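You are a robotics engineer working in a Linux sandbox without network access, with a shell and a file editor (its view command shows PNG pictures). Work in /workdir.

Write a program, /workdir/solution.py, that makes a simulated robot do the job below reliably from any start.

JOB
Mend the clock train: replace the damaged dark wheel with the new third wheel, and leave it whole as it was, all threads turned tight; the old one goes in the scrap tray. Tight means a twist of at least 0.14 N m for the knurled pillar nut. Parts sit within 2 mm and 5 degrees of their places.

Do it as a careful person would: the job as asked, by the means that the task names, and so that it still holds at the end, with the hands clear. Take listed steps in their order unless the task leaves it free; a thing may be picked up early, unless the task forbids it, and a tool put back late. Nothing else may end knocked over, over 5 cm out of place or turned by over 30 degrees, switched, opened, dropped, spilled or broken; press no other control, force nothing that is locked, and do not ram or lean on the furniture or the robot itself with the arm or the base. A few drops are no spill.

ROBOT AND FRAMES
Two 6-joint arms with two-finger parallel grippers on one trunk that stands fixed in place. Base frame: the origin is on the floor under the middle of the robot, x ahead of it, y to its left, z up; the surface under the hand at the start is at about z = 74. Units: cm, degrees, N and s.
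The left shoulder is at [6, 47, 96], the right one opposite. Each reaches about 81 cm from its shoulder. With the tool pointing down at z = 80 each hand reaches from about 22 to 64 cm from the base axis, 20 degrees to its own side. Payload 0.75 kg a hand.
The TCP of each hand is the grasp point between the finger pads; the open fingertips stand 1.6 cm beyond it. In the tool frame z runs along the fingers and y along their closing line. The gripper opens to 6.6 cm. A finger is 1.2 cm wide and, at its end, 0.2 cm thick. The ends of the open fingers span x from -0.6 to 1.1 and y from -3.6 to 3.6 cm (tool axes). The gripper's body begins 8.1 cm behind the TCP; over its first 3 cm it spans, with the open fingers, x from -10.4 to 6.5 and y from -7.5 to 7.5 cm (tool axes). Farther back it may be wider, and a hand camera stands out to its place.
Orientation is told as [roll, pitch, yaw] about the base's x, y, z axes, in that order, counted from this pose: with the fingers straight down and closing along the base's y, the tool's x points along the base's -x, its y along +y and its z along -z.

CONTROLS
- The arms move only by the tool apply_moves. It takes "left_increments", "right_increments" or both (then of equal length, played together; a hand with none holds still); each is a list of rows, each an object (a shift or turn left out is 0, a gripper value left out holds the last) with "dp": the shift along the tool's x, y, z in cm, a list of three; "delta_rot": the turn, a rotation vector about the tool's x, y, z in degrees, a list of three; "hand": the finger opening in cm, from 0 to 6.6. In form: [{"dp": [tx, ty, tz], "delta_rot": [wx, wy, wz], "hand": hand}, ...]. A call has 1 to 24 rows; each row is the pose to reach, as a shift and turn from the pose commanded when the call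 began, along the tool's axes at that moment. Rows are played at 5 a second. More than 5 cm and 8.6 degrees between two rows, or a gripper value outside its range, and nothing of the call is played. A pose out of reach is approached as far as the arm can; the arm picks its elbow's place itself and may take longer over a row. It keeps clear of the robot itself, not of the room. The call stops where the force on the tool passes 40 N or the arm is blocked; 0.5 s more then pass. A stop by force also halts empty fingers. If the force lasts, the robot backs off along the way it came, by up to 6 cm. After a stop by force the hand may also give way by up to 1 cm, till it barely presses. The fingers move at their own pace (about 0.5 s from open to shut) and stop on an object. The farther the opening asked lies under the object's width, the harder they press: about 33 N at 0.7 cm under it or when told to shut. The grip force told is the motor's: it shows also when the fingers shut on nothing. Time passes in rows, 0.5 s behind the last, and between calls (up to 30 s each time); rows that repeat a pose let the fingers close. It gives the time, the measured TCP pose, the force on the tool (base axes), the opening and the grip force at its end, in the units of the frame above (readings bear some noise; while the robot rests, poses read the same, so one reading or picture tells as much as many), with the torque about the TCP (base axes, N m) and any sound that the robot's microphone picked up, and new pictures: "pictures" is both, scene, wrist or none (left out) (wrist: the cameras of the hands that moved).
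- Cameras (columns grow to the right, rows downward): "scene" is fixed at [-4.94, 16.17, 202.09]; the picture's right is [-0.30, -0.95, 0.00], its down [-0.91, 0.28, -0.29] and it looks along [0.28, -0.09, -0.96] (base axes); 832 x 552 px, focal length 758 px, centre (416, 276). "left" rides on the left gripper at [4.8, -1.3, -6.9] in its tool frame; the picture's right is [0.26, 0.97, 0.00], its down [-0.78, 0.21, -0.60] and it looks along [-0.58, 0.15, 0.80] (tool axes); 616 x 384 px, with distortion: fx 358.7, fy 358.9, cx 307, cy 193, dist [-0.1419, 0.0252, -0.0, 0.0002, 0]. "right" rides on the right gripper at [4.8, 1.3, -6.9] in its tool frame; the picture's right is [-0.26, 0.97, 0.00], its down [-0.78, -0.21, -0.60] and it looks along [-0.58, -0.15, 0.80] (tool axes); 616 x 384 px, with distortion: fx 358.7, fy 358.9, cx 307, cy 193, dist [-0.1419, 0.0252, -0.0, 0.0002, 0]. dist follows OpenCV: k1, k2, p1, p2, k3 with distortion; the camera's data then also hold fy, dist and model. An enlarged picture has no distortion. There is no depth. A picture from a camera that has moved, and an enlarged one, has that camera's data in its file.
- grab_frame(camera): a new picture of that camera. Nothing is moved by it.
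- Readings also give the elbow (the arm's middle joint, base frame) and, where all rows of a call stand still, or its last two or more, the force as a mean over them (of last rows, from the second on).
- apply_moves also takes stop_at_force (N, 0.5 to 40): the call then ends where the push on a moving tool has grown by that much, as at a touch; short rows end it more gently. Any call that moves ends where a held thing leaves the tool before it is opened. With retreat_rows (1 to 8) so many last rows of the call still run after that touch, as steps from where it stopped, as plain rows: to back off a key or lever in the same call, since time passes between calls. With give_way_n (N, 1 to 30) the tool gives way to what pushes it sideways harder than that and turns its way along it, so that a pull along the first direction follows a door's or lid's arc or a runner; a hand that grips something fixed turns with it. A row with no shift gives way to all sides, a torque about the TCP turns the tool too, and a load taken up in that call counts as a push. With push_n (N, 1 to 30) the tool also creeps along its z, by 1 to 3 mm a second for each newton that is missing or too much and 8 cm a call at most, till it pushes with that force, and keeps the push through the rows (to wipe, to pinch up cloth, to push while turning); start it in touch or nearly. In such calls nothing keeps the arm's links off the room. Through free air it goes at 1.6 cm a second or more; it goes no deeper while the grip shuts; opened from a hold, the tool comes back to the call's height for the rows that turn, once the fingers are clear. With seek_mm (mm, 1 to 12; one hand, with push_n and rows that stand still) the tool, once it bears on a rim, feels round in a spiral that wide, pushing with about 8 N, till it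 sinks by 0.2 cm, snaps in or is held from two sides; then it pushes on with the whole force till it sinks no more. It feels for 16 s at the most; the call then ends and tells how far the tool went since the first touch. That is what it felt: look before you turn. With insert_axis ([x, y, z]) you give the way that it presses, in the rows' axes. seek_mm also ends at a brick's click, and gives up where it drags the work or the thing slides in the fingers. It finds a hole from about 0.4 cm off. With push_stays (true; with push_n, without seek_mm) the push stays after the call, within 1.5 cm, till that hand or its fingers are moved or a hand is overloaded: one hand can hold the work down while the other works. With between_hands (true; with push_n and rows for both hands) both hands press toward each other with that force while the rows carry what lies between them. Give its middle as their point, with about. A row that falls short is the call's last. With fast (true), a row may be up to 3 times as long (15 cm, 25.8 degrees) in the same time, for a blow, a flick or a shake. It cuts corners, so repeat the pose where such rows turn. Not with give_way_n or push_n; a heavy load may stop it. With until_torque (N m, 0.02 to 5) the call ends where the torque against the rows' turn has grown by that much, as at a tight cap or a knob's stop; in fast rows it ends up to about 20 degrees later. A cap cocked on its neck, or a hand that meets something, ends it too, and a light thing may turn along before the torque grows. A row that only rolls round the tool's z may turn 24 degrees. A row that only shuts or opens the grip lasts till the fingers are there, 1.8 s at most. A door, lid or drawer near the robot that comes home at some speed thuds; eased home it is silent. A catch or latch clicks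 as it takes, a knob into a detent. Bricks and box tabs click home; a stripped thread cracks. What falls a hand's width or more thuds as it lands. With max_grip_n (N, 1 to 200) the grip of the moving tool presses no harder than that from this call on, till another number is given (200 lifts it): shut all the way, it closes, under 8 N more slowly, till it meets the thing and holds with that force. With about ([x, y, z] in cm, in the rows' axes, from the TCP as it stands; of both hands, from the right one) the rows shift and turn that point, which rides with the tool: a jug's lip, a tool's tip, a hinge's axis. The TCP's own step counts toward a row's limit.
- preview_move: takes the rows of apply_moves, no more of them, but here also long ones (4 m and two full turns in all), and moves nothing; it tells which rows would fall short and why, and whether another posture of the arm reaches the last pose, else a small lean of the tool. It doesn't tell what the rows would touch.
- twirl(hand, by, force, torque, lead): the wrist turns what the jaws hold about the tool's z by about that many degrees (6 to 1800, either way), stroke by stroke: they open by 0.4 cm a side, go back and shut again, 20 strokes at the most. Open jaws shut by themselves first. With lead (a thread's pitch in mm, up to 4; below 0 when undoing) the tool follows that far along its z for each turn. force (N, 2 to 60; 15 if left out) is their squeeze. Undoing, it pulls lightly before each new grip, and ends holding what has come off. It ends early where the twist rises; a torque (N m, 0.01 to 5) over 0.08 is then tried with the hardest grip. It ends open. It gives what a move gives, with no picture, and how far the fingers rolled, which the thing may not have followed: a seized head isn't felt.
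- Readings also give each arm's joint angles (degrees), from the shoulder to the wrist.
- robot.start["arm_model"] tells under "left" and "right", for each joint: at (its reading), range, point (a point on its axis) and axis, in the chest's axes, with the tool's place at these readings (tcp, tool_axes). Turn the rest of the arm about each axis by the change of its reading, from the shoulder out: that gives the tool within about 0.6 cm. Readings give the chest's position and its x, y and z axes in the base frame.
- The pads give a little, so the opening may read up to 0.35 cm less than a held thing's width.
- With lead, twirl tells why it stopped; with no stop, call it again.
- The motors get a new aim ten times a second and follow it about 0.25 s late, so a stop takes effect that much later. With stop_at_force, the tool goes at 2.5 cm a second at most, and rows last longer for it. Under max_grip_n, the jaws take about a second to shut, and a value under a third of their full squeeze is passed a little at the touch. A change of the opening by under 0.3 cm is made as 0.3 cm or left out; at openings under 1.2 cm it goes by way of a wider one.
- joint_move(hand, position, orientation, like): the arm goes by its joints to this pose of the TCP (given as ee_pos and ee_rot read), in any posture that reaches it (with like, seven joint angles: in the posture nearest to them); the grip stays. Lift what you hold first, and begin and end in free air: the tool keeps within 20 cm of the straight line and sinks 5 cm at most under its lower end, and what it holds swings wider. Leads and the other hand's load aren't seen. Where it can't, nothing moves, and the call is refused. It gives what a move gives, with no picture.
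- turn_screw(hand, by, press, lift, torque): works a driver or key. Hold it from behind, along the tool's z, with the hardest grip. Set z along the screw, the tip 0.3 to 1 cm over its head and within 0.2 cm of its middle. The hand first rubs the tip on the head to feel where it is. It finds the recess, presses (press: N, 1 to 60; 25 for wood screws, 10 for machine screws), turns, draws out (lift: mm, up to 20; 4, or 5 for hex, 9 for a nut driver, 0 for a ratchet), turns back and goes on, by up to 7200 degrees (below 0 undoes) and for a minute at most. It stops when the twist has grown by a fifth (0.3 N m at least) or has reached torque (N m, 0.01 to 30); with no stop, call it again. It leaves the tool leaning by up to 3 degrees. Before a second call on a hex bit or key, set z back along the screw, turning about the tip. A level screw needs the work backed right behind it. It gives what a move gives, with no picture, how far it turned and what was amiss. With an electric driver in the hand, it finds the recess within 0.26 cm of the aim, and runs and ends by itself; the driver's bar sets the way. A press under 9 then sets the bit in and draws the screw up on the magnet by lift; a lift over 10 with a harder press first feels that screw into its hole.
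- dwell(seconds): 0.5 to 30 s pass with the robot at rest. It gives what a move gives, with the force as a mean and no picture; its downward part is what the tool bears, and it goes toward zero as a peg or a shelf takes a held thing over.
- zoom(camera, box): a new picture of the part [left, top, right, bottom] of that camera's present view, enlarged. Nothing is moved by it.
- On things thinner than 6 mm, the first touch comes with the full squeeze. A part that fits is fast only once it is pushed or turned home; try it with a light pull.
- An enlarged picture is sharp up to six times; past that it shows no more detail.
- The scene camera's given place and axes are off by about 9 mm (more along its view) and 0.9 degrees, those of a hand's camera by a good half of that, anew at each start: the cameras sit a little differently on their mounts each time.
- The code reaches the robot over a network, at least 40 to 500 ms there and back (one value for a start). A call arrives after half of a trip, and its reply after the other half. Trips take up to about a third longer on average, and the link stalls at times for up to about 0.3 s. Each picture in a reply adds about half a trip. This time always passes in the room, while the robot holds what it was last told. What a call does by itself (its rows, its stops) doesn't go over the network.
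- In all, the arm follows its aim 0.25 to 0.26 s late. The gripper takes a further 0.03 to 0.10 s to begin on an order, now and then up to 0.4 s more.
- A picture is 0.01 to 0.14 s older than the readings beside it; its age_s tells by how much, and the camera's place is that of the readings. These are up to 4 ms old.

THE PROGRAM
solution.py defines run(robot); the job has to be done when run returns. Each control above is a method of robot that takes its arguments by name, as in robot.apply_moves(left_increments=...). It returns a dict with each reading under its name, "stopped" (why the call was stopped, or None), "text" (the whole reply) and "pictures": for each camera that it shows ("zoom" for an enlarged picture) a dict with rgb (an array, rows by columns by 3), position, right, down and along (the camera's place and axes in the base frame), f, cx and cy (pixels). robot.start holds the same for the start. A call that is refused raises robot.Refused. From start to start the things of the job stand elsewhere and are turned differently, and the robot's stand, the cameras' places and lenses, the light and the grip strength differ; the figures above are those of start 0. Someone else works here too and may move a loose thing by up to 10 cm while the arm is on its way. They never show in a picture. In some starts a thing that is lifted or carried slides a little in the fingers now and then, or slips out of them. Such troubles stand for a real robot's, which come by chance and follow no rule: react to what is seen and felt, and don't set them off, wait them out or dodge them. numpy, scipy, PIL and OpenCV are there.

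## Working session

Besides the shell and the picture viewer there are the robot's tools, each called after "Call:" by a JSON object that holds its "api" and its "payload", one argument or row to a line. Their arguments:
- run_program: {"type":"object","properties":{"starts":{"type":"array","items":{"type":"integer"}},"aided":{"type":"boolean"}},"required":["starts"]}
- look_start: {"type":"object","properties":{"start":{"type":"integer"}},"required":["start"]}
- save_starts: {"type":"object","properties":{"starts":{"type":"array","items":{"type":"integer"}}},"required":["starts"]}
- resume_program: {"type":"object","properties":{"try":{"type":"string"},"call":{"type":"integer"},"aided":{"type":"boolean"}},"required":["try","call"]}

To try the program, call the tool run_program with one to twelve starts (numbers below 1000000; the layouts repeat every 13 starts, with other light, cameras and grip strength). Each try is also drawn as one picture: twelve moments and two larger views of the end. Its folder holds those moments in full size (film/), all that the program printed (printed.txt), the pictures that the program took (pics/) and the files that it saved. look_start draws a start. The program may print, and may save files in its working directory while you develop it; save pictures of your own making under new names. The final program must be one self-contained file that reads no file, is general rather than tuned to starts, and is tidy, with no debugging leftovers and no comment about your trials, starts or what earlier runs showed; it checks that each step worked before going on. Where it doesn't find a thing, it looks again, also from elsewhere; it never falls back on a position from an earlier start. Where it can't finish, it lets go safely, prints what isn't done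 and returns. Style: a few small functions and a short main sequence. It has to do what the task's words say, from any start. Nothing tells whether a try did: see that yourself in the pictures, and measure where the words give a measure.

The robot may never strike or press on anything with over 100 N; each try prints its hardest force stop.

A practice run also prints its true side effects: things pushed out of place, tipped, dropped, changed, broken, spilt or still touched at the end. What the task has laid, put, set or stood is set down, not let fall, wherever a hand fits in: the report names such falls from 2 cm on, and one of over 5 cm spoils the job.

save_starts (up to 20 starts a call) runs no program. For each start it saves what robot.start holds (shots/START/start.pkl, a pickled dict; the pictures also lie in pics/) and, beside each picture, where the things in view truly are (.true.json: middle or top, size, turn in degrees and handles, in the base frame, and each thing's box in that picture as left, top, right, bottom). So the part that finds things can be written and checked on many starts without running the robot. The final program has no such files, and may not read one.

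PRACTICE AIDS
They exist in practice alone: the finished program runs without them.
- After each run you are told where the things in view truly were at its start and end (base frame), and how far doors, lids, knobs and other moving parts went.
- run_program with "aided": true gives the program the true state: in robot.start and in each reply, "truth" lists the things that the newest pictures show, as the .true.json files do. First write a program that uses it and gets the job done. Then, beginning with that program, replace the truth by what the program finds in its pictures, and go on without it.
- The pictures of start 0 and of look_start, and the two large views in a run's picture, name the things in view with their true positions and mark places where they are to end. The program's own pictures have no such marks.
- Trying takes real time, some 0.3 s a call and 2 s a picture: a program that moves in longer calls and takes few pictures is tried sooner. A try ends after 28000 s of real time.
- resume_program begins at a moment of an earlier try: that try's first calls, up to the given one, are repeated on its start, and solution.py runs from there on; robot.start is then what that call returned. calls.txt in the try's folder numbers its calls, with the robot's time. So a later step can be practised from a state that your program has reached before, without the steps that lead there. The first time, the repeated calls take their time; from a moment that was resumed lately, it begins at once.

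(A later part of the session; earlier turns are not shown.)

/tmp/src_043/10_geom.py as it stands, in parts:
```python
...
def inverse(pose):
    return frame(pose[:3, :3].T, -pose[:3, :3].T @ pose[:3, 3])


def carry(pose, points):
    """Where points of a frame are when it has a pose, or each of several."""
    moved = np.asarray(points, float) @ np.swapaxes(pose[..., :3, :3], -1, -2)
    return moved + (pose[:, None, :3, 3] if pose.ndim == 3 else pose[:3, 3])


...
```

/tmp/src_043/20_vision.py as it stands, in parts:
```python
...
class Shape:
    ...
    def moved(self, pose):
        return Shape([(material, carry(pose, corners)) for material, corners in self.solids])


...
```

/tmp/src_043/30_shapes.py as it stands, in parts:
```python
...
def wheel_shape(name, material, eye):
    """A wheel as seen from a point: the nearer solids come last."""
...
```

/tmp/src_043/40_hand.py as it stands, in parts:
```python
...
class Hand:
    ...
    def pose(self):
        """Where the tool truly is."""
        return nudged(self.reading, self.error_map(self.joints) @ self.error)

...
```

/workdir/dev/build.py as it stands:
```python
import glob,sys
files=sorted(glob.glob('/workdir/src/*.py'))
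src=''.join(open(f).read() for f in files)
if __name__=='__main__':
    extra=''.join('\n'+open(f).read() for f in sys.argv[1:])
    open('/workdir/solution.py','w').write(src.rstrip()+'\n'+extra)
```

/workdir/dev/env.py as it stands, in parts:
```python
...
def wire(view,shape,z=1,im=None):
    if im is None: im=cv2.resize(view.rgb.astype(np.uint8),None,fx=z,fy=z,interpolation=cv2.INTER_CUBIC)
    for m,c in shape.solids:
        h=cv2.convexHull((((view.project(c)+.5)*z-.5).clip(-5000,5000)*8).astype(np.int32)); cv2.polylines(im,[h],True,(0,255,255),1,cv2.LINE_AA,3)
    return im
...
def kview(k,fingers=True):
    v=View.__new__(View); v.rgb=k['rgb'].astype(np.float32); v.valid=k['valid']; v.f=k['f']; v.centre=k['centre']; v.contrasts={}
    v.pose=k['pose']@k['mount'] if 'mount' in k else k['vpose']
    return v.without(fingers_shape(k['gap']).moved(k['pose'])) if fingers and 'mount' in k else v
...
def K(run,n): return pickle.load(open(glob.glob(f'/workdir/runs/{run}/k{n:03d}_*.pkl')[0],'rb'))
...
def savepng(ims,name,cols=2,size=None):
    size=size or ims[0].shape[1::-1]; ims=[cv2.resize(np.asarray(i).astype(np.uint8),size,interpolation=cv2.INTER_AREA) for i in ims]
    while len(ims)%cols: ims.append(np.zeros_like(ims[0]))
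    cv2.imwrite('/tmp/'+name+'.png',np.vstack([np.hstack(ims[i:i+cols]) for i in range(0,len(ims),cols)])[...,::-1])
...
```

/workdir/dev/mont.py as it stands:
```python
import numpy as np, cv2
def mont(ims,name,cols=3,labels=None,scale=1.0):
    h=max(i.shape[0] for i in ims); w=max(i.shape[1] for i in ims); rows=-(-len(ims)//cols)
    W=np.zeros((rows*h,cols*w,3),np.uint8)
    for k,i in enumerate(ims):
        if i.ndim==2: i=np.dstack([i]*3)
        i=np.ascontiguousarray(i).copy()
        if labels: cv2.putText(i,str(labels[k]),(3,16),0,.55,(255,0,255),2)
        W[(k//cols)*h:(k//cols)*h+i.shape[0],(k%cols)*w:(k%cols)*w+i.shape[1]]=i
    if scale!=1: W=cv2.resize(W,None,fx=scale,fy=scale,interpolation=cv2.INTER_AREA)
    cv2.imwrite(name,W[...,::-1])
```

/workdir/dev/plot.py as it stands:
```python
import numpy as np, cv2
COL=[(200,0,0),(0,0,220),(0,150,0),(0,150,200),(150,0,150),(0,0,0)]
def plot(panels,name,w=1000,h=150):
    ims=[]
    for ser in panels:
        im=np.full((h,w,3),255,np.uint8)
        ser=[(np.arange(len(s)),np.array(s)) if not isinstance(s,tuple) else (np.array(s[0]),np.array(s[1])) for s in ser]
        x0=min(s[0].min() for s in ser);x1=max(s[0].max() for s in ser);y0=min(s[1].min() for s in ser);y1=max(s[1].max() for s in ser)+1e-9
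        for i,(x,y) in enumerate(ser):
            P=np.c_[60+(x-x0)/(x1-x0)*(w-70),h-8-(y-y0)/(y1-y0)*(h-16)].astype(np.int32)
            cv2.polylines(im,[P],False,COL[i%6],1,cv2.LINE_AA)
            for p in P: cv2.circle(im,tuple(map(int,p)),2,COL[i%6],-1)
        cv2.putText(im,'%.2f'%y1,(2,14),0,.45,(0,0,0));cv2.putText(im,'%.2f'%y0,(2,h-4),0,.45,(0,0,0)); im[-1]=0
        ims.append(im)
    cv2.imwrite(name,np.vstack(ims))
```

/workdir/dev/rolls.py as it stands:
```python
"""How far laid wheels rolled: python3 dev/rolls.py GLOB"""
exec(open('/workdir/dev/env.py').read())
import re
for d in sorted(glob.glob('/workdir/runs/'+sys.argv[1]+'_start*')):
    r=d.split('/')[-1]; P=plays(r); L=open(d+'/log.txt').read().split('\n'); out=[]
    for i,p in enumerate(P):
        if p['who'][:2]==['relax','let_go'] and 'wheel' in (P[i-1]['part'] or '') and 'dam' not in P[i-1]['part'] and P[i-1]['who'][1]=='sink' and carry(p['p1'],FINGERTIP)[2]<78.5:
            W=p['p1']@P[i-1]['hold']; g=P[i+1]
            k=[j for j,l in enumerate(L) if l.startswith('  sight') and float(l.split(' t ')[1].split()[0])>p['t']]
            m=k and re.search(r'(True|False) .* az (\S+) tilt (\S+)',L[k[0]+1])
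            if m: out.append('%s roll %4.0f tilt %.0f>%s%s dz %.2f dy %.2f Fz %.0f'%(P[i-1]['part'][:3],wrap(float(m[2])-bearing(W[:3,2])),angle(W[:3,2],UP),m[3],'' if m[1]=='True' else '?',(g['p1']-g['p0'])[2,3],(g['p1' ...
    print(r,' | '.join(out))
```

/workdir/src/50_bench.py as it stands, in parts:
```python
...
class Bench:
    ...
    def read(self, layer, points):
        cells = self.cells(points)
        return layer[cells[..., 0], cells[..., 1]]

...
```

```bash
cd /workdir && cat dev/sum.py | head -50; python3 dev/sum.py 43 2>&1 | grep -o "\[fit second.*" | cut -c1-200; python3 dev/rolls.py '043' | tail -40
```

```text
"""Short summary of a batch: python3 dev/sum.py RUN"""
import sys,glob,re
for d in sorted(glob.glob(f'/workdir/runs/{int(sys.argv[1]):03d}_start*')):
    out=[]; L=open(d+'/log.txt').read().split('\n')
    for l in L:
        if l.startswith('== '): w=l.split(); out.append(f'\n  [{w[1][:4]} {w[2]} {float(w[-2]):.0f} {w[-1]}]' if w[2]=='first' and 'take' in w[1] or w[2]=='new' else f'[{w[1][:4]} {w[2]} {float(w[-2]):.0f}]')
        elif 'PECK' in l: out.append('p'+re.search(r'rise (\S+)',l)[1])
        elif l.startswith('   touch'): out.append('seek'+re.sub(r'\s+',' ',l.split('end ')[1].split(' stopped')[0]))
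        elif 'gauge False' in l: out.append('g!')
        elif 'sight' in l and 'False' in l: out.append('s!')
        elif 'spot' in l and 'False' in l: out.append('o!')
        elif 'tighten' in l: out.append('T' if 'True' in l else 'T!')
        elif l.startswith('   pull'): out.append('off' if 'True' in l else 'held')
        elif 'heard' in l: out.append('<'+l.split('heard: ')[1].split('|')[0].strip()+'>')
        elif l.startswith(('Trying','Stopped','CRASH')): out.append('**'+l[:110]+'**')
    print(d.split('/')[-1],*out)
[fit second 587] seek[ 0.04 -0.02 0.42] dt 18.5 held T [fit first 714] seek[-0.1 -0. 0.54] dt 18.4 held T
[fit second 830] seek[-0.01 -0.07 0.6 ] dt 13.6 held T [fit first 962] seek[-0.08 -0.03 0.49] dt 18.8 held T! T
[fit second 623] seek[-0.08 -0.07 0.45] dt 18.5 held T [fit first 755] seek[-0.08 -0.01 0.44] dt 16.8 held T! T
[fit second 565] s! s! seek[-0.03 -0.03 0.53] dt 10.5 held T! T [fit first 729] seek[-0.03 -0.02 0.51] dt 15.4 held T! T
[fit second 488] s! seek[-0.14 0.02 0.73] dt 12.9 held T [fit first 660] s! s! seek[-0.03 -0.01 0.41] dt 18.4 held T
[fit second 593] seek[ 0.03 -0.05 0.34] dt 19.1 held T! T [fit first 761] s! seek[0.02 0.02 0.45] dt 11.7 held T
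[fit second 448] seek[-0.11 -0.05 0.52] dt 18.5 held T [fit first 583] seek[-0.03 -0.03 0.48] dt 18.6 held T
[fit second 561] s! seek[-0.11 0.04 0.59] dt 18.5 held T [fit first 695] s! seek[-0.12 0.03 0.49] dt 18.5 held T
[fit second 601] s! seek[-0.21 -0. 0.66] dt 10.8 held T [fit first 740] seek[ 0.2 -0.01 0.38] dt 8.7 held T
[fit second 590] seek[-0.01 0.04 0.57] dt 13.3 held T [fit first 736] seek[-0.03 0.02 0.54] dt 15.2 held T
[fit second 582] seek[0.07 0.02 0.39] dt 18.6 held T [fit first 723] s! s! seek[-0.1 -0.11 0.67] dt 6.5 off s! s! s! seek[-0.07 -0.07 0.55] dt 18.4 held T
[fit second 592] seek[-0.05 -0.07 0.54] dt 11.4 held T [fit first 720] s! seek[ 0.1 -0.04 0.42] dt 13.1 held T
043_start60 esc roll   -0 tilt 70>74 dz -0.00 dy -0.01 Fz 6 | new roll    3 tilt 60>60 dz 0.04 dy -0.04 Fz 6
043_start61 esc roll   -2 tilt 71>71 dz 0.05 dy 0.00 Fz 8
043_start62 esc roll   -1 tilt 70>73 dz 0.07 dy -0.02 Fz 7 | new roll   -0 tilt 60>62 dz -0.02 dy 0.13 Fz 9
043_start63 esc roll    5 tilt 70>73 dz 0.01 dy -0.00 Fz 5
043_start64 esc roll   -2 tilt 71>73 dz 0.03 dy -0.09 Fz 7 | new roll   -0 tilt 59>61 dz 0.00 dy 0.00 Fz 5
043_start65 esc roll   54 tilt 70>72 dz 0.00 dy 0.03 Fz 6 | new roll    2 tilt 60>62 dz 0.03 dy 0.18 Fz 9 | esc roll    3 tilt 70>72 dz 0.04 dy 0.04 Fz 8
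043_start66 esc roll   -1 tilt 71>73 dz -0.02 dy 0.00 Fz 6
043_start67 esc roll   -0 tilt 70>73 dz -0.01 dy -0.04 Fz 4 | new roll   -4 tilt 60>62 dz 0.01 dy 0.01 Fz 8
043_start68 esc roll   -1 tilt 70>74 dz -0.10 dy 0.08 Fz 6
043_start69 esc roll   -0 tilt 71>73 dz 0.01 dy 0.06 Fz 6
043_start70 esc roll   -0 tilt 70>74 dz -0.04 dy 0.01 Fz 12 | esc roll   -0 tilt 70>74 dz -0.01 dy 0.04 Fz 5 | esc roll   -0 tilt 70>74 dz 0.01 dy -0.03 Fz 9 | esc roll   -1 tilt 70>74 dz 0.02 dy 0.09 Fz 10
043_start71 esc roll   -4 tilt 70>74 dz -0.04 dy -0.02 Fz 8 | esc roll   -3 tilt 70>75 dz 0.02 dy -0.01 Fz 4 | esc roll   -0 tilt 90>67 dz 0.01 dy 0.03 Fz 4
```

```bash
cd /workdir && cat dev/t_common.py | head -150; cat dev/t11.py; ls runs | tail -14; ls runs/043_start61 | head -30
```

```text
import pickle, time
np.set_printoptions(precision=2, suppress=True, linewidth=200)
class Count:
    def __init__(s, robot, n=0): s.__dict__.update(r=robot, n=n, start=robot.start, Refused=robot.Refused, last=robot.start, truth={})
    def __getattr__(s, k):
        f = getattr(s.r, k)
        def g(**kw):
            s.n += 1; r = f(**kw)
            if 'time' in r: s.last = r
            if 'pictures' in r and r['pictures']: s.truth = r.get('truth', [])
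            x = [l for l in r['text'].split('\n') if not l.startswith(('left', 'right', 'chest', 'time'))]
            if 'first touch: ' in r['text']: s.went = eval(r['text'].split('first touch: ')[1].split(']')[0] + ']')
            if x and k not in ('grab_frame', 'zoom'): print('   >>', ' | '.join(x).replace('; the commanded pose is now the measured one', '')[:200])
            return r
        return g
class Pk(pickle.Pickler):
    def persistent_id(s, o):
        if isinstance(o, Count): return 'robot'
        if isinstance(o, (Fit, View)): return 'none'
        if isinstance(o, type) and o.__name__ in globals() and globals()[o.__name__] is o and o.__module__ == Hand.__module__: return 'cls:' + o.__name__
def checkpoint(robot, name, obj):
    with open(name + '.ck', 'wb') as f: Pk(f).dump((robot.n, obj))
    print('CHECKPOINT', name, 'call', robot.n, 't', robot.last['time'])
def restore(robot, path):
    class U(pickle.Unpickler):
        def persistent_load(s, i): return robot if i == 'robot' else None if i == 'none' else globals()[i[4:]]
    robot.n, obj = U(open('/workdir/runs/' + path + '.ck', 'rb')).load()
    for o in [obj] + obj.hands: o.__dict__.setdefault('gains', np.ones(3))
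    return obj
KEEP = [0]
def keep(tag, view, **k):
    KEEP[0] += 1
    pickle.dump(dict(tag=tag, rgb=view.rgb.astype(np.uint8), valid=view.valid, f=view.f, centre=view.centre, vpose=view.pose, **k), open('k%03d_%s.pkl' % (KEEP[0], tag), 'wb'))
    return KEEP[0]
def tr(robot, *names): return [(*t['centre'], t['yaw'], t['tilt']) for t in robot.truth if any(n in t['name'] for n in names) and 'centre' in t]
def trp(h, part):
    T = tr(h.robot, *short(part)); c = part.middle(h.pose @ h.hold); W = h.robot.W if 'W' in h.robot.__dict__ else None
    if not T or W is None: return ''
    t = min(T, key=lambda t: np.linalg.norm(carry(W, t[:3]) - c)); return 'err(tool) %s tilt %s' % (h.pose[:3, :3].T @ (carry(W, t[:3]) - c), t[4])
def short(p): return {'new': ['third'], 'damaged': ['damaged'], 'escape': ['escape'], 'train': ['bridge']}.get(p.name.split()[0], ['nut'])
def wrapm(owner, name):
    def deco(w):
        f = getattr(owner, name) if not isinstance(owner, dict) else owner[name]
        def g(*a, **k): return w(f, *a, **k)
        if isinstance(owner, dict): owner[name] = g
        else: setattr(owner, name, g)
    return deco
FITS = []
@wrapm(Fit, '__init__')
def _(f, s, *a, **k): f(s, *a, **k); FITS.append(s); del FITS[:-8]
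@wrapm(Hand, 'sight')
def _(f, h, view, shape):
    FITS.clear(); before = h.pose; ok = f(h, view, shape); fit = max(FITS, key=lambda e: e.merit)
    n = keep('look', view, side=h.side, pose=h.pose, mount=h.mount, gap=h.gap, hold=h.hold, part=h.part and h.part.name, solids=shape.solids, truth=h.robot.truth)
    print('  sight k%d' % n, h.side[0], 't', h.robot.last['time'], ok, difference(h.pose, before), 'sup %.2f n %d' % (fit.support, fit.count), 'sd', np.sqrt(np.diag(fit.doubt))[:3]); return ok
@wrapm(Hand, 'find_mount')
def _(f, h, views):
    FITS.clear(); before = h.mount; ok = f(h, views); print('  mount', h.side, ok, difference(h.mount, before), 'sup %.2f' % max(e.support for e in FITS)); return ok
@wrapm(Hand, 'gauge')
def _(f, h, view, *a):
    FITS.clear(); before = h.hold; ok = f(h, view, *a); fit = max(FITS, key=lambda e: e.merit) if FITS else None; P = h.pose @ h.hold
    print('  gauge', ok, difference(h.hold, before), 'at', h.hold[:3, 3], 'sup %.2f n %d' % (fit.support, fit.count) if fit else '', 'tilt %.1f' % angle(P[:3, 2], UP), trp(h, h.part)); return ok
LOCATED = [None]
@wrapm(globals(), 'locate')
def _(f, *a): LOCATED[0] = f(*a); return LOCATED[0]
@wrapm(Workshop, 'spot')
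def _(f, w, view, thing, place, *a):
    FITS.clear(); t = time.process_time(); pose = f(w, view, thing, place, *a); fit = LOCATED[0]
    n = keep('spot', view, name=thing.name, place=place, fitpose=fit.pose, others=[s.solids for s in w.others(thing)], truth=w.robot.truth)
    print('  spot k%d' % n, thing.name, pose is not None, thing.middle(fit.pose), 'az %.0f tilt %.0f' % (bearing(fit.pose[:3, 2 if 'wheel' in thing.name else 0]), angle(fit.pose[:3, 2], UP)), 'sup %.2f n %d cpu %.1f' % (fit.support, fit.count, time.process_time() - t)); return pose
def state(h, tag, G=None, P=FINGERTIP):
    print(tag, 't', h.robot.last['time'], carry(h.pose, P) - (0 if G is None else carry(G, P)), 'gap', h.gap, h.squeeze, 'F', h.force, 'T', h.torque)
@wrapm(globals(), 'peck')
def _(f, w, h, seat):
    r = f(w, h, seat); v = h.picture(); n = keep('peck', v, side=h.side, pose=h.pose, mount=h.mount, gap=h.gap, hold=h.hold, part=h.part.name, seat=seat, truth=h.robot.truth)
    print(' PECK k%d' % n, 'aim', carry(inverse(h.part.seat), seat[:3, 3]), 'is', carry(inverse(h.part.seat), (h.pose @ h.hold)[:3, 3]), 'rise %.2f' % r, trp(h, h.part)); return r
@wrapm(Hand, 'settle')
def _(f, h, goal, point=FINGERTIP, *a, **k):
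    t = h.robot.last['time']; r = f(h, goal, point, *a, **k); print('  settle', r, carry(h.pose, point) - carry(goal, point), difference(h.pose, goal)[3:], 'dt %.1f' % (h.robot.last['time'] - t)); return r
@wrapm(Wrench, 'stroke')
def _(f, s, *a, **k):
    h = s.hand; off = s.offset()
    try: return f(s, *a, **k)
    finally: print('   stroke t', h.robot.last['time'], 'undone %.2f J3 %.0f' % (s.nut.undone, h.joints[2]), off, s.offset(), 'F', h.force, 'Tz', h.torque[2], h.gap, h.squeeze, getattr(h, 'felt', ''))
@wrapm(Wrench, 'comes_off')
def _(f, s):
    b = s.hand.pose; log = []; line = s.hand.line
    def spy(*a, **k): line(*a, **k); log.append('%.2f/%.0fN' % (carry(s.hand.pose - b, FINGERTIP)[2], s.hand.force[2]))
    s.hand.line = spy
    try: r = f(s)
    finally: del s.hand.line
    print('   pull', r, log); return r
@wrapm(Wrench, 'start_over')
def _(f, s): print('   START OVER', s.offset(), s.hand.gap); f(s)
@wrapm(Wrench, 'tighten')
def _(f, s, twist):
    near = lambda: (s.hand.picture(), min(tr(s.hand.robot, 'nut') or [(0, 0)], key=lambda t: np.linalg.norm(t[:2] - s.nut.seat[:2, 3])))[1]
    b = near(); r = f(s, twist); print('   tighten', r, '%.2f' % twist, 'T', s.hand.torque, 'axial %.2f' % (s.hand.torque @ -s.hand.pose[:3, 2]), b, near()); return r
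@wrapm(globals(), 'persist')
def _(f, w, step, part):
    print('==', step.__name__, part.name, 't', w.robot.last['time'], time.strftime('%H:%M')); f(w, step, part); checkpoint(w.robot, '%s%d' % (step.__name__, w.parts.index(part)), w)
@wrapm(globals(), 'fetch')
def _(f, w, part):
    h = w.busy if w.busy and w.busy.part is part else f(w, part); checkpoint(w.robot, 'held%d' % w.parts.index(part), w); return h
main = run
def go_on(robot, path, steps):
    w = restore(robot, path)
    for step, i in steps: persist(w, step, w.parts[i])
    w.park()
FITS_ALL = [(fit, i) for i in (5, 3, 2, 1, 0)]
@wrapm(Hand, 'feel')
def _(f, h, point, place):
    b = h.pose; m = (place - carry(b, point)) @ b[:3, 1]; f(h, point, place); h.felt = '%.2f>%.2f' % (m, (place - carry(h.pose, point)) @ b[:3, 1])
@wrapm(Hand, 'play')
def _(f, h, aims, *a, **k):
    if 'seek_mm' not in k: return f(h, aims, *a, **k)
    out = unit((h.part.seat[:3, 3] - h.chain.shoulder) * [1, 1, 0]); B = np.array([out, np.cross(UP, out), UP])
    where = lambda: B @ (h.pose @ h.hold - h.part.seat)[:3, 3]
    print(' SEEK from', where(), 'F', h.force, 'lag', (h.aim - h.joints)[:3]); t = h.robot.last['time']; h.robot.went = None
    r = f(h, aims, *a, **k); h.robot.grab_frame(camera=h.side)
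    print('   touch', where() - B @ h.robot.went if h.robot.went else None, 'end', where(), 'dt %.1f' % (h.robot.last['time'] - t), 'stopped', not r, 'F', h.force, trp(h, h.part)); return r
@wrapm(Hand, 'stay')
def _(f, h):
    p, t = h.pose, h.robot.last['time']; f(h); print('   stay', difference(h.pose, p)[:3], 'dt %.1f' % (h.robot.last['time'] - t), 'F', h.force)

def logged(test):
    def run(robot):
        import traceback, sys
        with open('log.txt', 'w', buffering=1) as f, contextlib.redirect_stdout(f):
            try: test(Count(robot))
            except Exception: traceback.print_exc(file=f); print('CRASH')
        print(*[l[:150] for l in open('log.txt') if l.startswith(('CRASH', 'Stopped', 'Trying', 'LOST'))])
    return run
@wrapm(globals(), 'list_parts')
def _(f, w):
    b = [t for t in w.robot.start.get('truth', []) if t['name'] == 'train bridge']
    if b: w.robot.W = w.movement.pose @ inverse(spun(b[0]['yaw'], (*b[0]['centre'][:2], 74)))
    return f(w)
@wrapm(globals(), 'resting_pose')
def _(f, w, h, part, grasp, holds, spare):
    t = time.process_time(); p = f(w, h, part, grasp, holds, spare)
    print('  rest', h.side[0], 'spare', spare, None if p is None else part.middle(p), '' if p is None else 'tool tilt %.0f slack %.1f' % (angle((p @ grasp)[:3, 2], -UP), h.chain.slack(p @ grasp)), 'cpu %.1f' % (time.process_time() - t)); return p
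PLAYS = []
@wrapm(Hand, 'play')
def _(f, h, aims, *a, **k):
    import sys
    names = []; fr = sys._getframe()
    while fr:
        if fr.f_code.co_name not in ('g', '_', 'play', 'follow'): names.append(fr.f_code.co_name)
        fr = fr.f_back
run = logged(main)
042_start110
042_start111
043_start60
043_start61
043_start62
043_start63
043_start64
043_start65
043_start66
043_start67
043_start68
043_start69
043_start70
043_start71
calls.txt
film
film.png
fit0.ck
fit1.ck
fit2.ck
fit3.ck
fit5.ck
held0.ck
held1.ck
held2.ck
held3.ck
held5.ck
k001_spot.pkl
k002_spot.pkl
k003_look.pkl
k004_look.pkl
k005_spot.pkl
k006_look.pkl
k007_look.pkl
k008_look.pkl
k009_look.pkl
k010_look.pkl
k011_spot.pkl
k012_look.pkl
k013_look.pkl
k014_look.pkl
k015_look.pkl
k016_spot.pkl
k017_look.pkl
```

```bash
cd /workdir && sed -n '/== fit train/,/== fit second/p' runs/043_start60/log.txt | grep -v "stay\|settle\|CHECK" | cut -c1-190 | head -60
```

```text
== fit train bridge t 476.5 23:59
  sight k52 r t 481.6 True [-0.   -0.16  0.24 -0.27  0.17 -0.2 ] sup 0.96 n 139 sd [0.1  0.07 0.06]
  spot k53 train bridge True [39.07 -3.93 74.56] az -105 tilt 1 sup 0.81 n 209 cpu 0.5
  sight k54 r t 492.9 True [-0.03 -0.03 -0.02 -0.12  0.14  0.05] sup 0.96 n 109 sd [0.09 0.06 0.08]
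  gauge False [0. 0. 0. 0. 0. 0.] at [0.8  0.   1.82] sup 0.48 n 29 tilt 1.5 err(tool) [-0.59 -0.11 -0.1 ] tilt 0
  sight k55 r t 496.0 True [ 0.09  0.03 -0.21  0.01 -0.45 -0.06] sup 0.97 n 155 sd [0.12 0.12 0.03]
  gauge False [0. 0. 0. 0. 0. 0.] at [0.8  0.   1.82] sup 0.36 n 22 tilt 0.5 err(tool) [-0.52  0.04 -0.25] tilt 1
  sight k56 r t 498.4 True [ 0.02  0.01 -0.03  0.09 -0.02  0.02] sup 0.98 n 170 sd [0.09 0.08 0.03]
  gauge False [0. 0. 0. 0. 0. 0.] at [0.8  0.   1.82] sup 0.31 n 18 tilt 0.0 err(tool) [-0.52  0.   -0.26] tilt 1
 PECK k57 aim [0. 0. 0.] is [-0.08 -0.04  1.09] rise 1.09 err(tool) [-0.49 -0.04 -0.3 ] tilt 0
  sight k58 r t 508.6 True [ 0.02 -0.    0.    0.04 -0.02  0.02] sup 0.99 n 173 sd [0.08 0.08 0.02]
  gauge False [0. 0. 0. 0. 0. 0.] at [0.8  0.   1.82] sup 0.31 n 19 tilt 0.3 err(tool) [-0.53 -0.03 -0.25] tilt 1
 PECK k59 aim [-0.14  0.03 -0.26] is [-0.12  0.03  1.1 ] rise 1.36 err(tool) [-0.52 -0.04 -0.29] tilt 0
  sight k60 r t 514.9 True [-0.01  0.02 -0.01  0.07  0.04 -0.01] sup 0.98 n 173 sd [0.08 0.07 0.02]
  gauge False [0. 0. 0. 0. 0. 0.] at [0.8  0.   1.82] sup 0.41 n 24 tilt 0.4 err(tool) [-0.59 -0.01 -0.29] tilt 1
 PECK k61 aim [-0.26  0.03 -0.26] is [-0.3   0.06  1.08] rise 1.35 err(tool) [-0.48 -0.01 -0.31] tilt 0
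  sight k62 r t 524.7 True [ 0.01 -0.02  0.01 -0.04 -0.    0.03] sup 0.99 n 172 sd [0.08 0.08 0.02]
  gauge False [0. 0. 0. 0. 0. 0.] at [0.8  0.   1.82] sup 0.25 n 15 tilt 0.0 err(tool) [-0.47 -0.02 -0.26] tilt 0
 PECK k63 aim [-0.02  0.03 -0.26] is [-0.06  0.01  1.07] rise 1.33 err(tool) [-0.51  0.01 -0.32] tilt 0
  sight k64 r t 530.4 True [ 0.01 -0.01 -0.   -0.   -0.01 -0.01] sup 0.98 n 172 sd [0.08 0.08 0.02]
  gauge False [0. 0. 0. 0. 0. 0.] at [0.8  0.   1.82] sup 0.32 n 19 tilt 0.3 err(tool) [-0.53 -0.01 -0.33] tilt 0
 PECK k65 aim [-0.14 -0.09 -0.26] is [-0.07 -0.06  1.09] rise 1.35 err(tool) [-0.57  0.01 -0.31] tilt 0
  sight k66 r t 539.2 True [-0.01  0.01 -0.    0.01  0.02  0.02] sup 0.99 n 166 sd [0.09 0.09 0.03]
  gauge False [0. 0. 0. 0. 0. 0.] at [0.8  0.   1.82] sup 0.39 n 23 tilt 0.6 err(tool) [-0.57  0.02 -0.3 ] tilt 1
 PECK k67 aim [-0.14  0.15 -0.26] is [-0.15  0.19  1.07] rise 1.33 err(tool) [-0.5  -0.02 -0.32] tilt 0
  sight k68 r t 545.7 True [ 0.01 -0.01  0.01  0.   -0.02 -0.01] sup 0.99 n 173 sd [0.08 0.08 0.02]
  gauge False [0. 0. 0. 0. 0. 0.] at [0.8  0.   1.82] sup 0.35 n 22 tilt 0.3 err(tool) [-0.54  0.04 -0.35] tilt 0
 PECK k69 aim [-0.36 -0.07 -0.26] is [-0.49  0.03  1.07] rise 1.33 err(tool) [-0.51  0.03 -0.32] tilt 0
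  sight k70 r t 552.3 True [-0.   -0.   -0.02 -0.    0.02  0.01] sup 0.98 n 168 sd [0.08 0.08 0.02]
  gauge True [-0.5   0.01 -0.14  0.03  0.84  0.19] at [0.31 0.01 1.69] sup 0.68 n 41 tilt 1.0 err(tool) [-0.02 -0.07  0.05] tilt 0
 PECK k71 aim [ 0.08  0.13 -0.26] is [-0.03  0.07  0.04] rise 0.31 err(tool) [-0.04 -0.01  0.05] tilt 0
  sight k72 r t 565.0 True [-0.01  0.01  0.01  0.03  0.02 -0.01] sup 0.98 n 166 sd [0.08 0.08 0.02]
  gauge True [ 0.01 -0.   -0.01  0.02  1.15  0.1 ] at [0.32 0.01 1.68] sup 0.79 n 48 tilt 1.2 err(tool) [-0.09 -0.    0.04] tilt 1
 PECK k73 aim [-0.36  0.13 -0.26] is [-0.53  0.26  1.4 ] rise 1.66 err(tool) [-0.04 -0.03 -0.  ] tilt 0
  sight k74 r t 571.3 True [ 0.   -0.01  0.   -0.02  0.   -0.02] sup 0.98 n 166 sd [0.09 0.08 0.02]
  gauge True [ 0.01  0.   -0.02  0.07  1.11 -0.03] at [0.33 0.01 1.65] sup 0.85 n 51 tilt 0.9 err(tool) [-0.04 -0.02 -0.01] tilt 0
 PECK k75 aim [ 0.08 -0.07 -0.26] is [ 0.07 -0.02  0.04] rise 0.30 err(tool) [-0.07 -0.02  0.04] tilt 0
== fit second pillar nut t 587.2 00:06
```

```bash
cd /workdir && sed -n '/== fit new/,/== fit second/p' runs/043_start61/log.txt | grep -v "stay\|settle\|CHECK\|sight" | cut -c1-190 | head -75
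```

```text
== fit new wheel t 416.0 23:56
  spot k35 new wheel True [39.42 -9.34 75.8 ] az -147 tilt 61 sup 0.80 n 168 cpu 0.8
  gauge True [ 0.03  0.08  0.01 -0.8  -0.48  0.44] at [2.38 0.08 5.53] sup 0.78 n 147 tilt 61.0 err(tool) [0.1  0.08 0.21] tilt 61
  gauge True [-0.01 -0.03 -0.02  0.14 -0.07 -0.43] at [2.37 0.04 5.51] sup 0.74 n 137 tilt 1.1 err(tool) [-0.05 -0.01  0.21] tilt 1
  gauge False [0. 0. 0. 0. 0. 0.] at [2.37 0.04 5.51] sup 0.24 n 46 tilt 0.3 err(tool) [0.01 0.01 0.23] tilt 0
 PECK k39 aim [0. 0. 0.] is [0.02 0.   0.22] rise 0.22 err(tool) [ 0.03 -0.02  0.23] tilt 0
== fit escape wheel t 460.0 23:58
  spot k41 escape wheel True [46.72 -2.09 75.06] az -151 tilt 71 sup 0.71 n 121 cpu 0.9
  gauge True [ 0.11  0.04  0.04 -0.46  1.93  0.42] at [3.3  0.04 5.93] sup 0.57 n 89 tilt 72.2 err(tool) [0.21 0.04 0.2 ] tilt 70
  gauge False [0. 0. 0. 0. 0. 0.] at [3.3  0.04 5.93] sup 0.39 n 62 tilt 0.5 err(tool) [-0.08  0.1   0.22] tilt 7
  gauge False [0. 0. 0. 0. 0. 0.] at [3.3  0.04 5.93] sup 0.30 n 48 tilt 0.3 err(tool) [-0.15 -0.02  0.23] tilt 7
 PECK k45 aim [0. 0. 0.] is [-0.36  0.02  0.68] rise 0.68 err(tool) [-0.13 -0.01  0.2 ] tilt 7
  gauge False [0. 0. 0. 0. 0. 0.] at [3.3  0.04 5.93] sup 0.29 n 45 tilt 0.4 err(tool) [-0.13 -0.05  0.2 ] tilt 7
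 PECK k47 aim [ 0.03 -0.07  0.08] is [-0.04  0.06  0.69] rise 0.60 err(tool) [-0.11  0.01  0.19] tilt 8
  gauge False [0. 0. 0. 0. 0. 0.] at [3.3  0.04 5.93] sup 0.26 n 40 tilt 0.7 err(tool) [-0.15 -0.01  0.26] tilt 8
 PECK k49 aim [-0.03  0.04  0.08] is [-0.1   0.09  0.7 ] rise 0.62 err(tool) [-0.13 -0.01  0.22] tilt 7
  gauge False [0. 0. 0. 0. 0. 0.] at [3.3  0.04 5.93] sup 0.30 n 47 tilt 0.3 err(tool) [-0.12 -0.03  0.18] tilt 7
 PECK k51 aim [ 0.09 -0.17  0.08] is [-0.15 -0.09  0.68] rise 0.59 err(tool) [-0.14  0.05  0.2 ] tilt 7
  gauge False [0. 0. 0. 0. 0. 0.] at [3.3  0.04 5.93] sup 0.30 n 47 tilt 0.3 err(tool) [-0.14 -0.04  0.31] tilt 7
 PECK k53 aim [-0.07 -0.13  0.08] is [-0.2  -0.03  0.7 ] rise 0.62 err(tool) [-0.06  0.01  0.17] tilt 7
  gauge False [0. 0. 0. 0. 0. 0.] at [3.3  0.04 5.93] sup 0.31 n 48 tilt 0.1 err(tool) [-0.1  0.   0.2] tilt 6
 PECK k55 aim [ 0.13 -0.01  0.08] is [-0.02  0.03  0.7 ] rise 0.62 err(tool) [-0.05 -0.01  0.16] tilt 6
  gauge False [0. 0. 0. 0. 0. 0.] at [3.3  0.04 5.93] sup 0.30 n 48 tilt 0.2 err(tool) [-0.13 -0.04  0.24] tilt 6
 PECK k57 aim [-0.17  0.07  0.08] is [-0.35  0.11  0.69] rise 0.60 err(tool) [-0.07  0.02  0.16] tilt 6
  gauge False [0. 0. 0. 0. 0. 0.] at [3.3  0.04 5.93] sup 0.30 n 47 tilt 0.4 err(tool) [-0.09 -0.04  0.13] tilt 6
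 PECK k59 aim [ 0.23 -0.21  0.08] is [-0.07 -0.15  0.69] rise 0.61 err(tool) [0.02 0.   0.1 ] tilt 5
  gauge False [0. 0. 0. 0. 0. 0.] at [3.3  0.04 5.93] sup 0.29 n 45 tilt 0.4 err(tool) [-0.05 -0.08  0.13] tilt 4
 PECK k61 aim [0.01 0.17 0.08] is [-0.23  0.36  0.72] rise 0.64 err(tool) [0.11 0.03 0.08] tilt 3
  gauge False [0. 0. 0. 0. 0. 0.] at [3.3  0.04 5.93] sup 0.32 n 50 tilt 0.0 err(tool) [ 0.07 -0.04  0.09] tilt 3
 PECK k63 aim [ 0.05 -0.31  0.08] is [-0.02 -0.22  0.11] rise 0.03 err(tool) [-0.01 -0.    0.15] tilt 3
== fit train bridge t 587.2 00:04
  spot k65 train bridge True [ 31.47 -10.09  74.34] az -135 tilt 1 sup 0.82 n 202 cpu 0.5
  gauge True [-0.06 -0.01 -0.06  0.05 -0.36 -0.23] at [ 0.31 -0.01  1.51] sup 1.00 n 76 tilt 0.8 err(tool) [-0.05 -0.14  0.02] tilt 0
  gauge True [ 0.01  0.   -0.01  0.1   0.16  0.1 ] at [ 0.32 -0.01  1.5 ] sup 1.00 n 76 tilt 0.5 err(tool) [ 0.03 -0.06 -0.04] tilt 1
  gauge True [-0.    0.    0.    0.09 -0.05 -0.03] at [ 0.32 -0.01  1.5 ] sup 1.00 n 76 tilt 0.3 err(tool) [ 0.01  0.05 -0.04] tilt 1
 PECK k69 aim [-0. -0.  0.] is [-0.03 -0.    0.48] rise 0.48 err(tool) [ 0.03 -0.   -0.02] tilt 3
  gauge True [ 0.03  0.   -0.04  0.12  3.95  0.14] at [ 0.34 -0.01  1.46] sup 1.00 n 74 tilt 4.1 err(tool) [ 0.   -0.02 -0.04] tilt 3
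 PECK k71 aim [-0. -0.  0.] is [-0.02  0.01  0.5 ] rise 0.50 err(tool) [0.02 0.01 0.  ] tilt 3
  gauge True [ 0.02  0.   -0.03  0.07  3.68  0.02] at [ 0.37 -0.    1.43] sup 0.99 n 73 tilt 3.4 err(tool) [ 0.04 -0.01  0.09] tilt 3
 PECK k73 aim [-0.12  0.    0.  ] is [-0.01  0.03  0.53] rise 0.53 err(tool) [-0.05  0.1   0.04] tilt 1
  gauge True [ 0.02  0.   -0.04  0.09  2.2   0.04] at [ 0.39 -0.    1.4 ] sup 1.00 n 73 tilt 2.2 err(tool) [-0.09  0.02  0.06] tilt 1
 PECK k75 aim [ 0.12 -0.    0.  ] is [0.04 0.   0.59] rise 0.59 err(tool) [-0.02  0.    0.09] tilt 2
  gauge True [ 0.02  0.   -0.03 -0.02  4.2  -0.07] at [0.41 0.   1.36] sup 0.96 n 70 tilt 4.1 err(tool) [-0.07  0.04  0.04] tilt 3
 PECK k77 aim [-0.   -0.12  0.  ] is [ 0.04 -0.02  0.75] rise 0.75 err(tool) [-0.1   0.05  0.08] tilt 2
  gauge True [-0.01 -0.    0.02 -0.04 -0.32 -0.07] at [0.4  0.   1.38] sup 0.93 n 68 tilt 0.2 err(tool) [-0.04  0.03  0.1 ] tilt 1
 PECK k79 aim [0.   0.12 0.  ] is [0.04 0.07 0.66] rise 0.66 err(tool) [-0.09 -0.    0.08] tilt 0
  gauge True [ 0.   -0.   -0.   -0.03  0.92  0.02] at [0.4  0.   1.38] sup 0.91 n 67 tilt 1.0 err(tool) [-0.04  0.06  0.08] tilt 0
 PECK k81 aim [-0.22 -0.1   0.  ] is [-0.27 -0.17  1.44] rise 1.44 err(tool) [-0.07  0.05  0.06] tilt 0
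  gauge True [ 0.01  0.   -0.01  0.11  0.96 -0.07] at [0.41 0.   1.37] sup 0.98 n 71 tilt 1.0 err(tool) [-0.13 -0.01  0.05] tilt 1
 PECK k83 aim [0.22 0.1  0.  ] is [0.06 0.06 0.67] rise 0.67 err(tool) [-0.11 -0.01  0.1 ] tilt 1
  gauge True [ 0.    0.   -0.01 -0.02  0.92 -0.14] at [0.41 0.   1.36] sup 0.88 n 64 tilt 0.7 err(tool) [-0.06 -0.04  0.09] tilt 0
 PECK k85 aim [-0.22  0.1   0.  ] is [-0.31  0.09  1.44] rise 1.44 err(tool) [-0.03  0.02  0.05] tilt 0
  gauge True [ 0.    0.   -0.    0.02  1.05 -0.07] at [0.42 0.   1.36] sup 0.96 n 70 tilt 1.2 err(tool) [-0.06 -0.04  0.08] tilt 1
 PECK k87 aim [ 0.22 -0.1   0.  ] is [0.05 0.02 0.58] rise 0.58 err(tool) [-0.03  0.02  0.1 ] tilt 2
  rest r spare 1.25 [40.5  -2.5  74.55] tool tilt 17 slack 9.8 cpu 0.1
  spot k90 train bridge True [40.59 -2.31 74.35] az -149 tilt 0 sup 0.83 n 154 cpu 0.4
  spot k92 train bridge True [40.61 -2.28 74.26] az -149 tilt 1 sup 0.85 n 190 cpu 0.4
  gauge True [-0.09 -0.01  0.01  0.26 -0.06 -0.05] at [ 0.38 -0.01  1.53] sup 0.99 n 75 tilt 0.3 err(tool) [-0.05  0.01 -0.01] tilt 0
  gauge True [ 0.01 -0.   -0.01  0.21  0.08  0.03] at [ 0.39 -0.01  1.52] sup 0.97 n 73 tilt 0.3 err(tool) [-0.06 -0.03 -0.03] tilt 0
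  gauge True [-0.   -0.   -0.    0.19  0.08  0.  ] at [ 0.39 -0.01  1.52] sup 0.97 n 74 tilt 0.1 err(tool) [-0.01  0.01  0.04] tilt 1
 PECK k96 aim [-0. -0.  0.] is [-0.05  0.03  0.46] rise 0.46 err(tool) [ 0.05  0.03 -0.04] tilt 3
  gauge True [ 0.02  0.   -0.03  0.11  4.48 -0.  ] at [ 0.41 -0.01  1.48] sup 1.00 n 75 tilt 4.6 err(tool) [ 0.05 -0.01 -0.01] tilt 4
 PECK k98 aim [-0. -0.  0.] is [-0.05  0.05  0.63] rise 0.63 err(tool) [0.05 0.05 0.02] tilt 0
  gauge True [-0.   -0.    0.    0.15  1.23 -0.04] at [ 0.41 -0.01  1.48] sup 1.00 n 74 tilt 1.5 err(tool) [-0.01  0.   -0.04] tilt 1
 PECK k100 aim [-0.12  0.    0.  ] is [-0.09  0.08  1.2 ] rise 1.20 err(tool) [ 0.02  0.01 -0.  ] tilt 0
  gauge True [ 0.01 -0.   -0.01  0.15  0.53 -0.04] at [ 0.41 -0.01  1.47] sup 0.99 n 74 tilt 0.6 err(tool) [-0.01  0.01  0.02] tilt 0
 PECK k102 aim [ 0.12 -0.    0.  ] is [-0.    0.01  0.09] rise 0.09 err(tool) [-0.    0.01 -0.  ] tilt 1
== fit second pillar nut t 830.1 00:20
```

```bash
cd /workdir && cat dev/env.py; ls dev; sed -n '/== fit escape/,/PECK k47/p' runs/043_start61/log.txt | grep -v "stay" | cut -c1-170
```

```text
import sys,pickle,json,glob,time
sys.path.insert(0,'/workdir/dev')
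import build
exec(compile(build.src,'sol','exec'))
from mont import mont
from plot import plot
np.set_printoptions(precision=2,suppress=True,linewidth=200)
def draw(fit,k=0,z=1,crop=0):
    view,shape,corners=fit.terms[k]; o,e,s=fit.matches[k]
    im=cv2.resize(view.rgb.astype(np.uint8),None,fx=z,fy=z,interpolation=cv2.INTER_CUBIC); at=o.at(view.pixels(corners(fit.x)))
    m=np.abs(np.sum((at-e)*o.normal,1))
    for p,ss,mm in zip(at,s,m):
        cv2.circle(im,tuple(np.round(((p+.5)*z-.5)*8).astype(int).tolist()),10,(0,255,0) if ss>.5 and mm<1.5 else (255,0,0) if ss>.5 else (0,80,255),-1,cv2.LINE_AA,3)
    if crop and len(at): im=cv2.getRectSubPix(im,(crop,crop),tuple(((at.min(0)+at.max(0))/2*z).tolist()))
    return im
def wire(view,shape,z=1,im=None):
    if im is None: im=cv2.resize(view.rgb.astype(np.uint8),None,fx=z,fy=z,interpolation=cv2.INTER_CUBIC)
    for m,c in shape.solids:
        h=cv2.convexHull((((view.project(c)+.5)*z-.5).clip(-5000,5000)*8).astype(np.int32)); cv2.polylines(im,[h],True,(0,255,255),1,cv2.LINE_AA,3)
    return im
def rpose(r,h): return frame(Rotation.from_euler('xyz',r[h+'_ee_rot'],degrees=True).as_matrix()@TOOL_DOWN,r[h+'_ee_pos'])
def kview(k,fingers=True):
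    v=View.__new__(View); v.rgb=k['rgb'].astype(np.float32); v.valid=k['valid']; v.f=k['f']; v.centre=k['centre']; v.contrasts={}
    v.pose=k['pose']@k['mount'] if 'mount' in k else k['vpose']
    return v.without(fingers_shape(k['gap']).moved(k['pose'])) if fingers and 'mount' in k else v
def shot(s):
    st=pickle.load(open(f'/workdir/shots/{s}/start.pkl','rb')); T=json.load(open(f'/workdir/shots/{s}/pics/000_scene.true.json'))['things']
    b=[t for t in T if t['name']=='train bridge'][0]; return st,T,spun(b['yaw'],b['centre'][:2]+[74])
def K(run,n): return pickle.load(open(glob.glob(f'/workdir/runs/{run}/k{n:03d}_*.pkl')[0],'rb'))
def kv(k):
    v=View.__new__(View); v.rgb=k['rgb'].astype(np.float32); v.valid=k['valid']; v.f=k['f']; v.centre=k['centre']; v.contrasts={}; v.pose=k['vpose']; return v
def savepng(ims,name,cols=2,size=None):
    size=size or ims[0].shape[1::-1]; ims=[cv2.resize(np.asarray(i).astype(np.uint8),size,interpolation=cv2.INTER_AREA) for i in ims]
    while len(ims)%cols: ims.append(np.zeros_like(ims[0]))
    cv2.imwrite('/tmp/'+name+'.png',np.vstack([np.hstack(ims[i:i+cols]) for i in range(0,len(ims),cols)])[...,::-1])
def loadck(path):
    class U(pickle.Unpickler):
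        def persistent_load(s, i): return None if i in('robot','none') else globals()[i[4:]]
    return U(open('/workdir/runs/' + path + '.ck', 'rb')).load()[1]
def plays(d):
    out=[]
    with open(f'/workdir/runs/{d}/plays.pkl','rb') as f:
        try:
            while 1: out.append(pickle.load(f))
        except EOFError: return out
an1.py
an2.py
ba1.pkl
ba1.py
base0.py
btest.py
build.py
cams5.pkl
count.txt
drop.py
env.py
f13.sh
fake.py
fing1.py
fing2.py
fing3.py
kin0.py
kin1.py
lag.py
mock.py
mont.py
mov1.py
ntest.py
plays.py
plot.py
rect.py
rolls.py
slips.py
sub.py
sum.py
t1.py
t10.py
t11.py
t12.py
t13.py
t14.py
t15.py
t2.py
t3.py
t4.py
t5.py
t6.py
t7.py
t8.py
t9.py
t_common.py
wset.py
wtest.py
wtest2.py
== fit escape wheel t 460.0 23:58
  sight k40 r t 468.9 True [ 0.   -0.02  0.14 -0.03 -0.29  0.36] sup 1.00 n 63 sd [0.12 0.12 0.1 ]
  spot k41 escape wheel True [46.72 -2.09 75.06] az -151 tilt 71 sup 0.71 n 121 cpu 0.9
  settle True [-0.    0.07 -0.01] [-0.06  0.36  0.07] dt 1.0
  sight k42 r t 477.8 True [ 0.   -0.    0.1   0.08  0.04 -0.03] sup 1.00 n 112 sd [0.11 0.11 0.07]
  gauge True [ 0.11  0.04  0.04 -0.46  1.93  0.42] at [3.3  0.04 5.93] sup 0.57 n 89 tilt 72.2 err(tool) [0.21 0.04 0.2 ] tilt 70
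CHECKPOINT held3 call 228 t 477.8
  sight k43 r t 486.9 True [-0.03 -0.04 -0.25 -0.18  0.29 -0.13] sup 0.81 n 29 sd [0.14 0.11 0.11]
  gauge False [0. 0. 0. 0. 0. 0.] at [3.3  0.04 5.93] sup 0.39 n 62 tilt 0.5 err(tool) [-0.08  0.1   0.22] tilt 7
  sight k44 r t 490.4 True [ 0.01  0.09 -0.    0.17  0.02 -0.37] sup 0.75 n 74 sd [0.08 0.09 0.07]
  gauge False [0. 0. 0. 0. 0. 0.] at [3.3  0.04 5.93] sup 0.30 n 48 tilt 0.3 err(tool) [-0.15 -0.02  0.23] tilt 7
  settle True [-0.02  0.03 -0.03] [ 0.11 -0.06  0.08] dt 1.3
 PECK k45 aim [0. 0. 0.] is [-0.36  0.02  0.68] rise 0.68 err(tool) [-0.13 -0.01  0.2 ] tilt 7
  sight k46 r t 499.2 True [-0.01 -0.01  0.02  0.05  0.   -0.12] sup 0.75 n 73 sd [0.07 0.07 0.09]
  gauge False [0. 0. 0. 0. 0. 0.] at [3.3  0.04 5.93] sup 0.29 n 45 tilt 0.4 err(tool) [-0.13 -0.05  0.2 ] tilt 7
  settle True [0.03 0.   0.06] [-0.16 -0.    0.12] dt 2.3
 PECK k47 aim [ 0.03 -0.07  0.08] is [-0.04  0.06  0.69] rise 0.60 err(tool) [-0.11  0.01  0.19] tilt 8
```

```bash
cd /workdir && cat > /tmp/a.py <<'E'
exec(open('/workdir/dev/env.py').read())
ims=[]
for n in (42,43,44,45):
    k=K('043_start61',n); v=kview(k)
    P=k['pose']@k['hold']
    sh=wheel_shape('escape','bright',carry(inverse(P),v.pose[:3,3])).moved(P)
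    ims.append(wire(v,sh))
print([ (t['name'],t['centre'],t['tilt'],t['yaw']) for t in k['truth'] if 'centre' in t])
savepng(ims,'a',2)
E
python3 /tmp/a.py
```

```text
[('spring barrel', [50.7, -10.8, 78.9], 0, -135.0), ('centre wheel', [48.1, -13.5, 78.9], 0, -135.0), ('third wheel', [45.9, -15.7, 78.9], 3, 7.0), ('escape wheel', [44.2, -17.6, 79.5], 7, -180.0), ('train bridge', [30.3, -9.8, 74.2], 0, -135.0), ('knurled pillar nut', [30.1, -18.7, 74.7], 0, -110.0), ('knurled pillar nut', [25.8, -23.0, 74.7], 0, -72.0), ('damaged dark wheel', [37.3, -23.6, 76.2], 59, 53.0), ('scrap tray', [36.3, -27.9, 75.2], 0, 133.0), ('wheel block', [59.4, 1.4, 75.0], 0, -135.0), ('leaflet', [73.2, -24.6, 87.3], 0, -150.0)]
```

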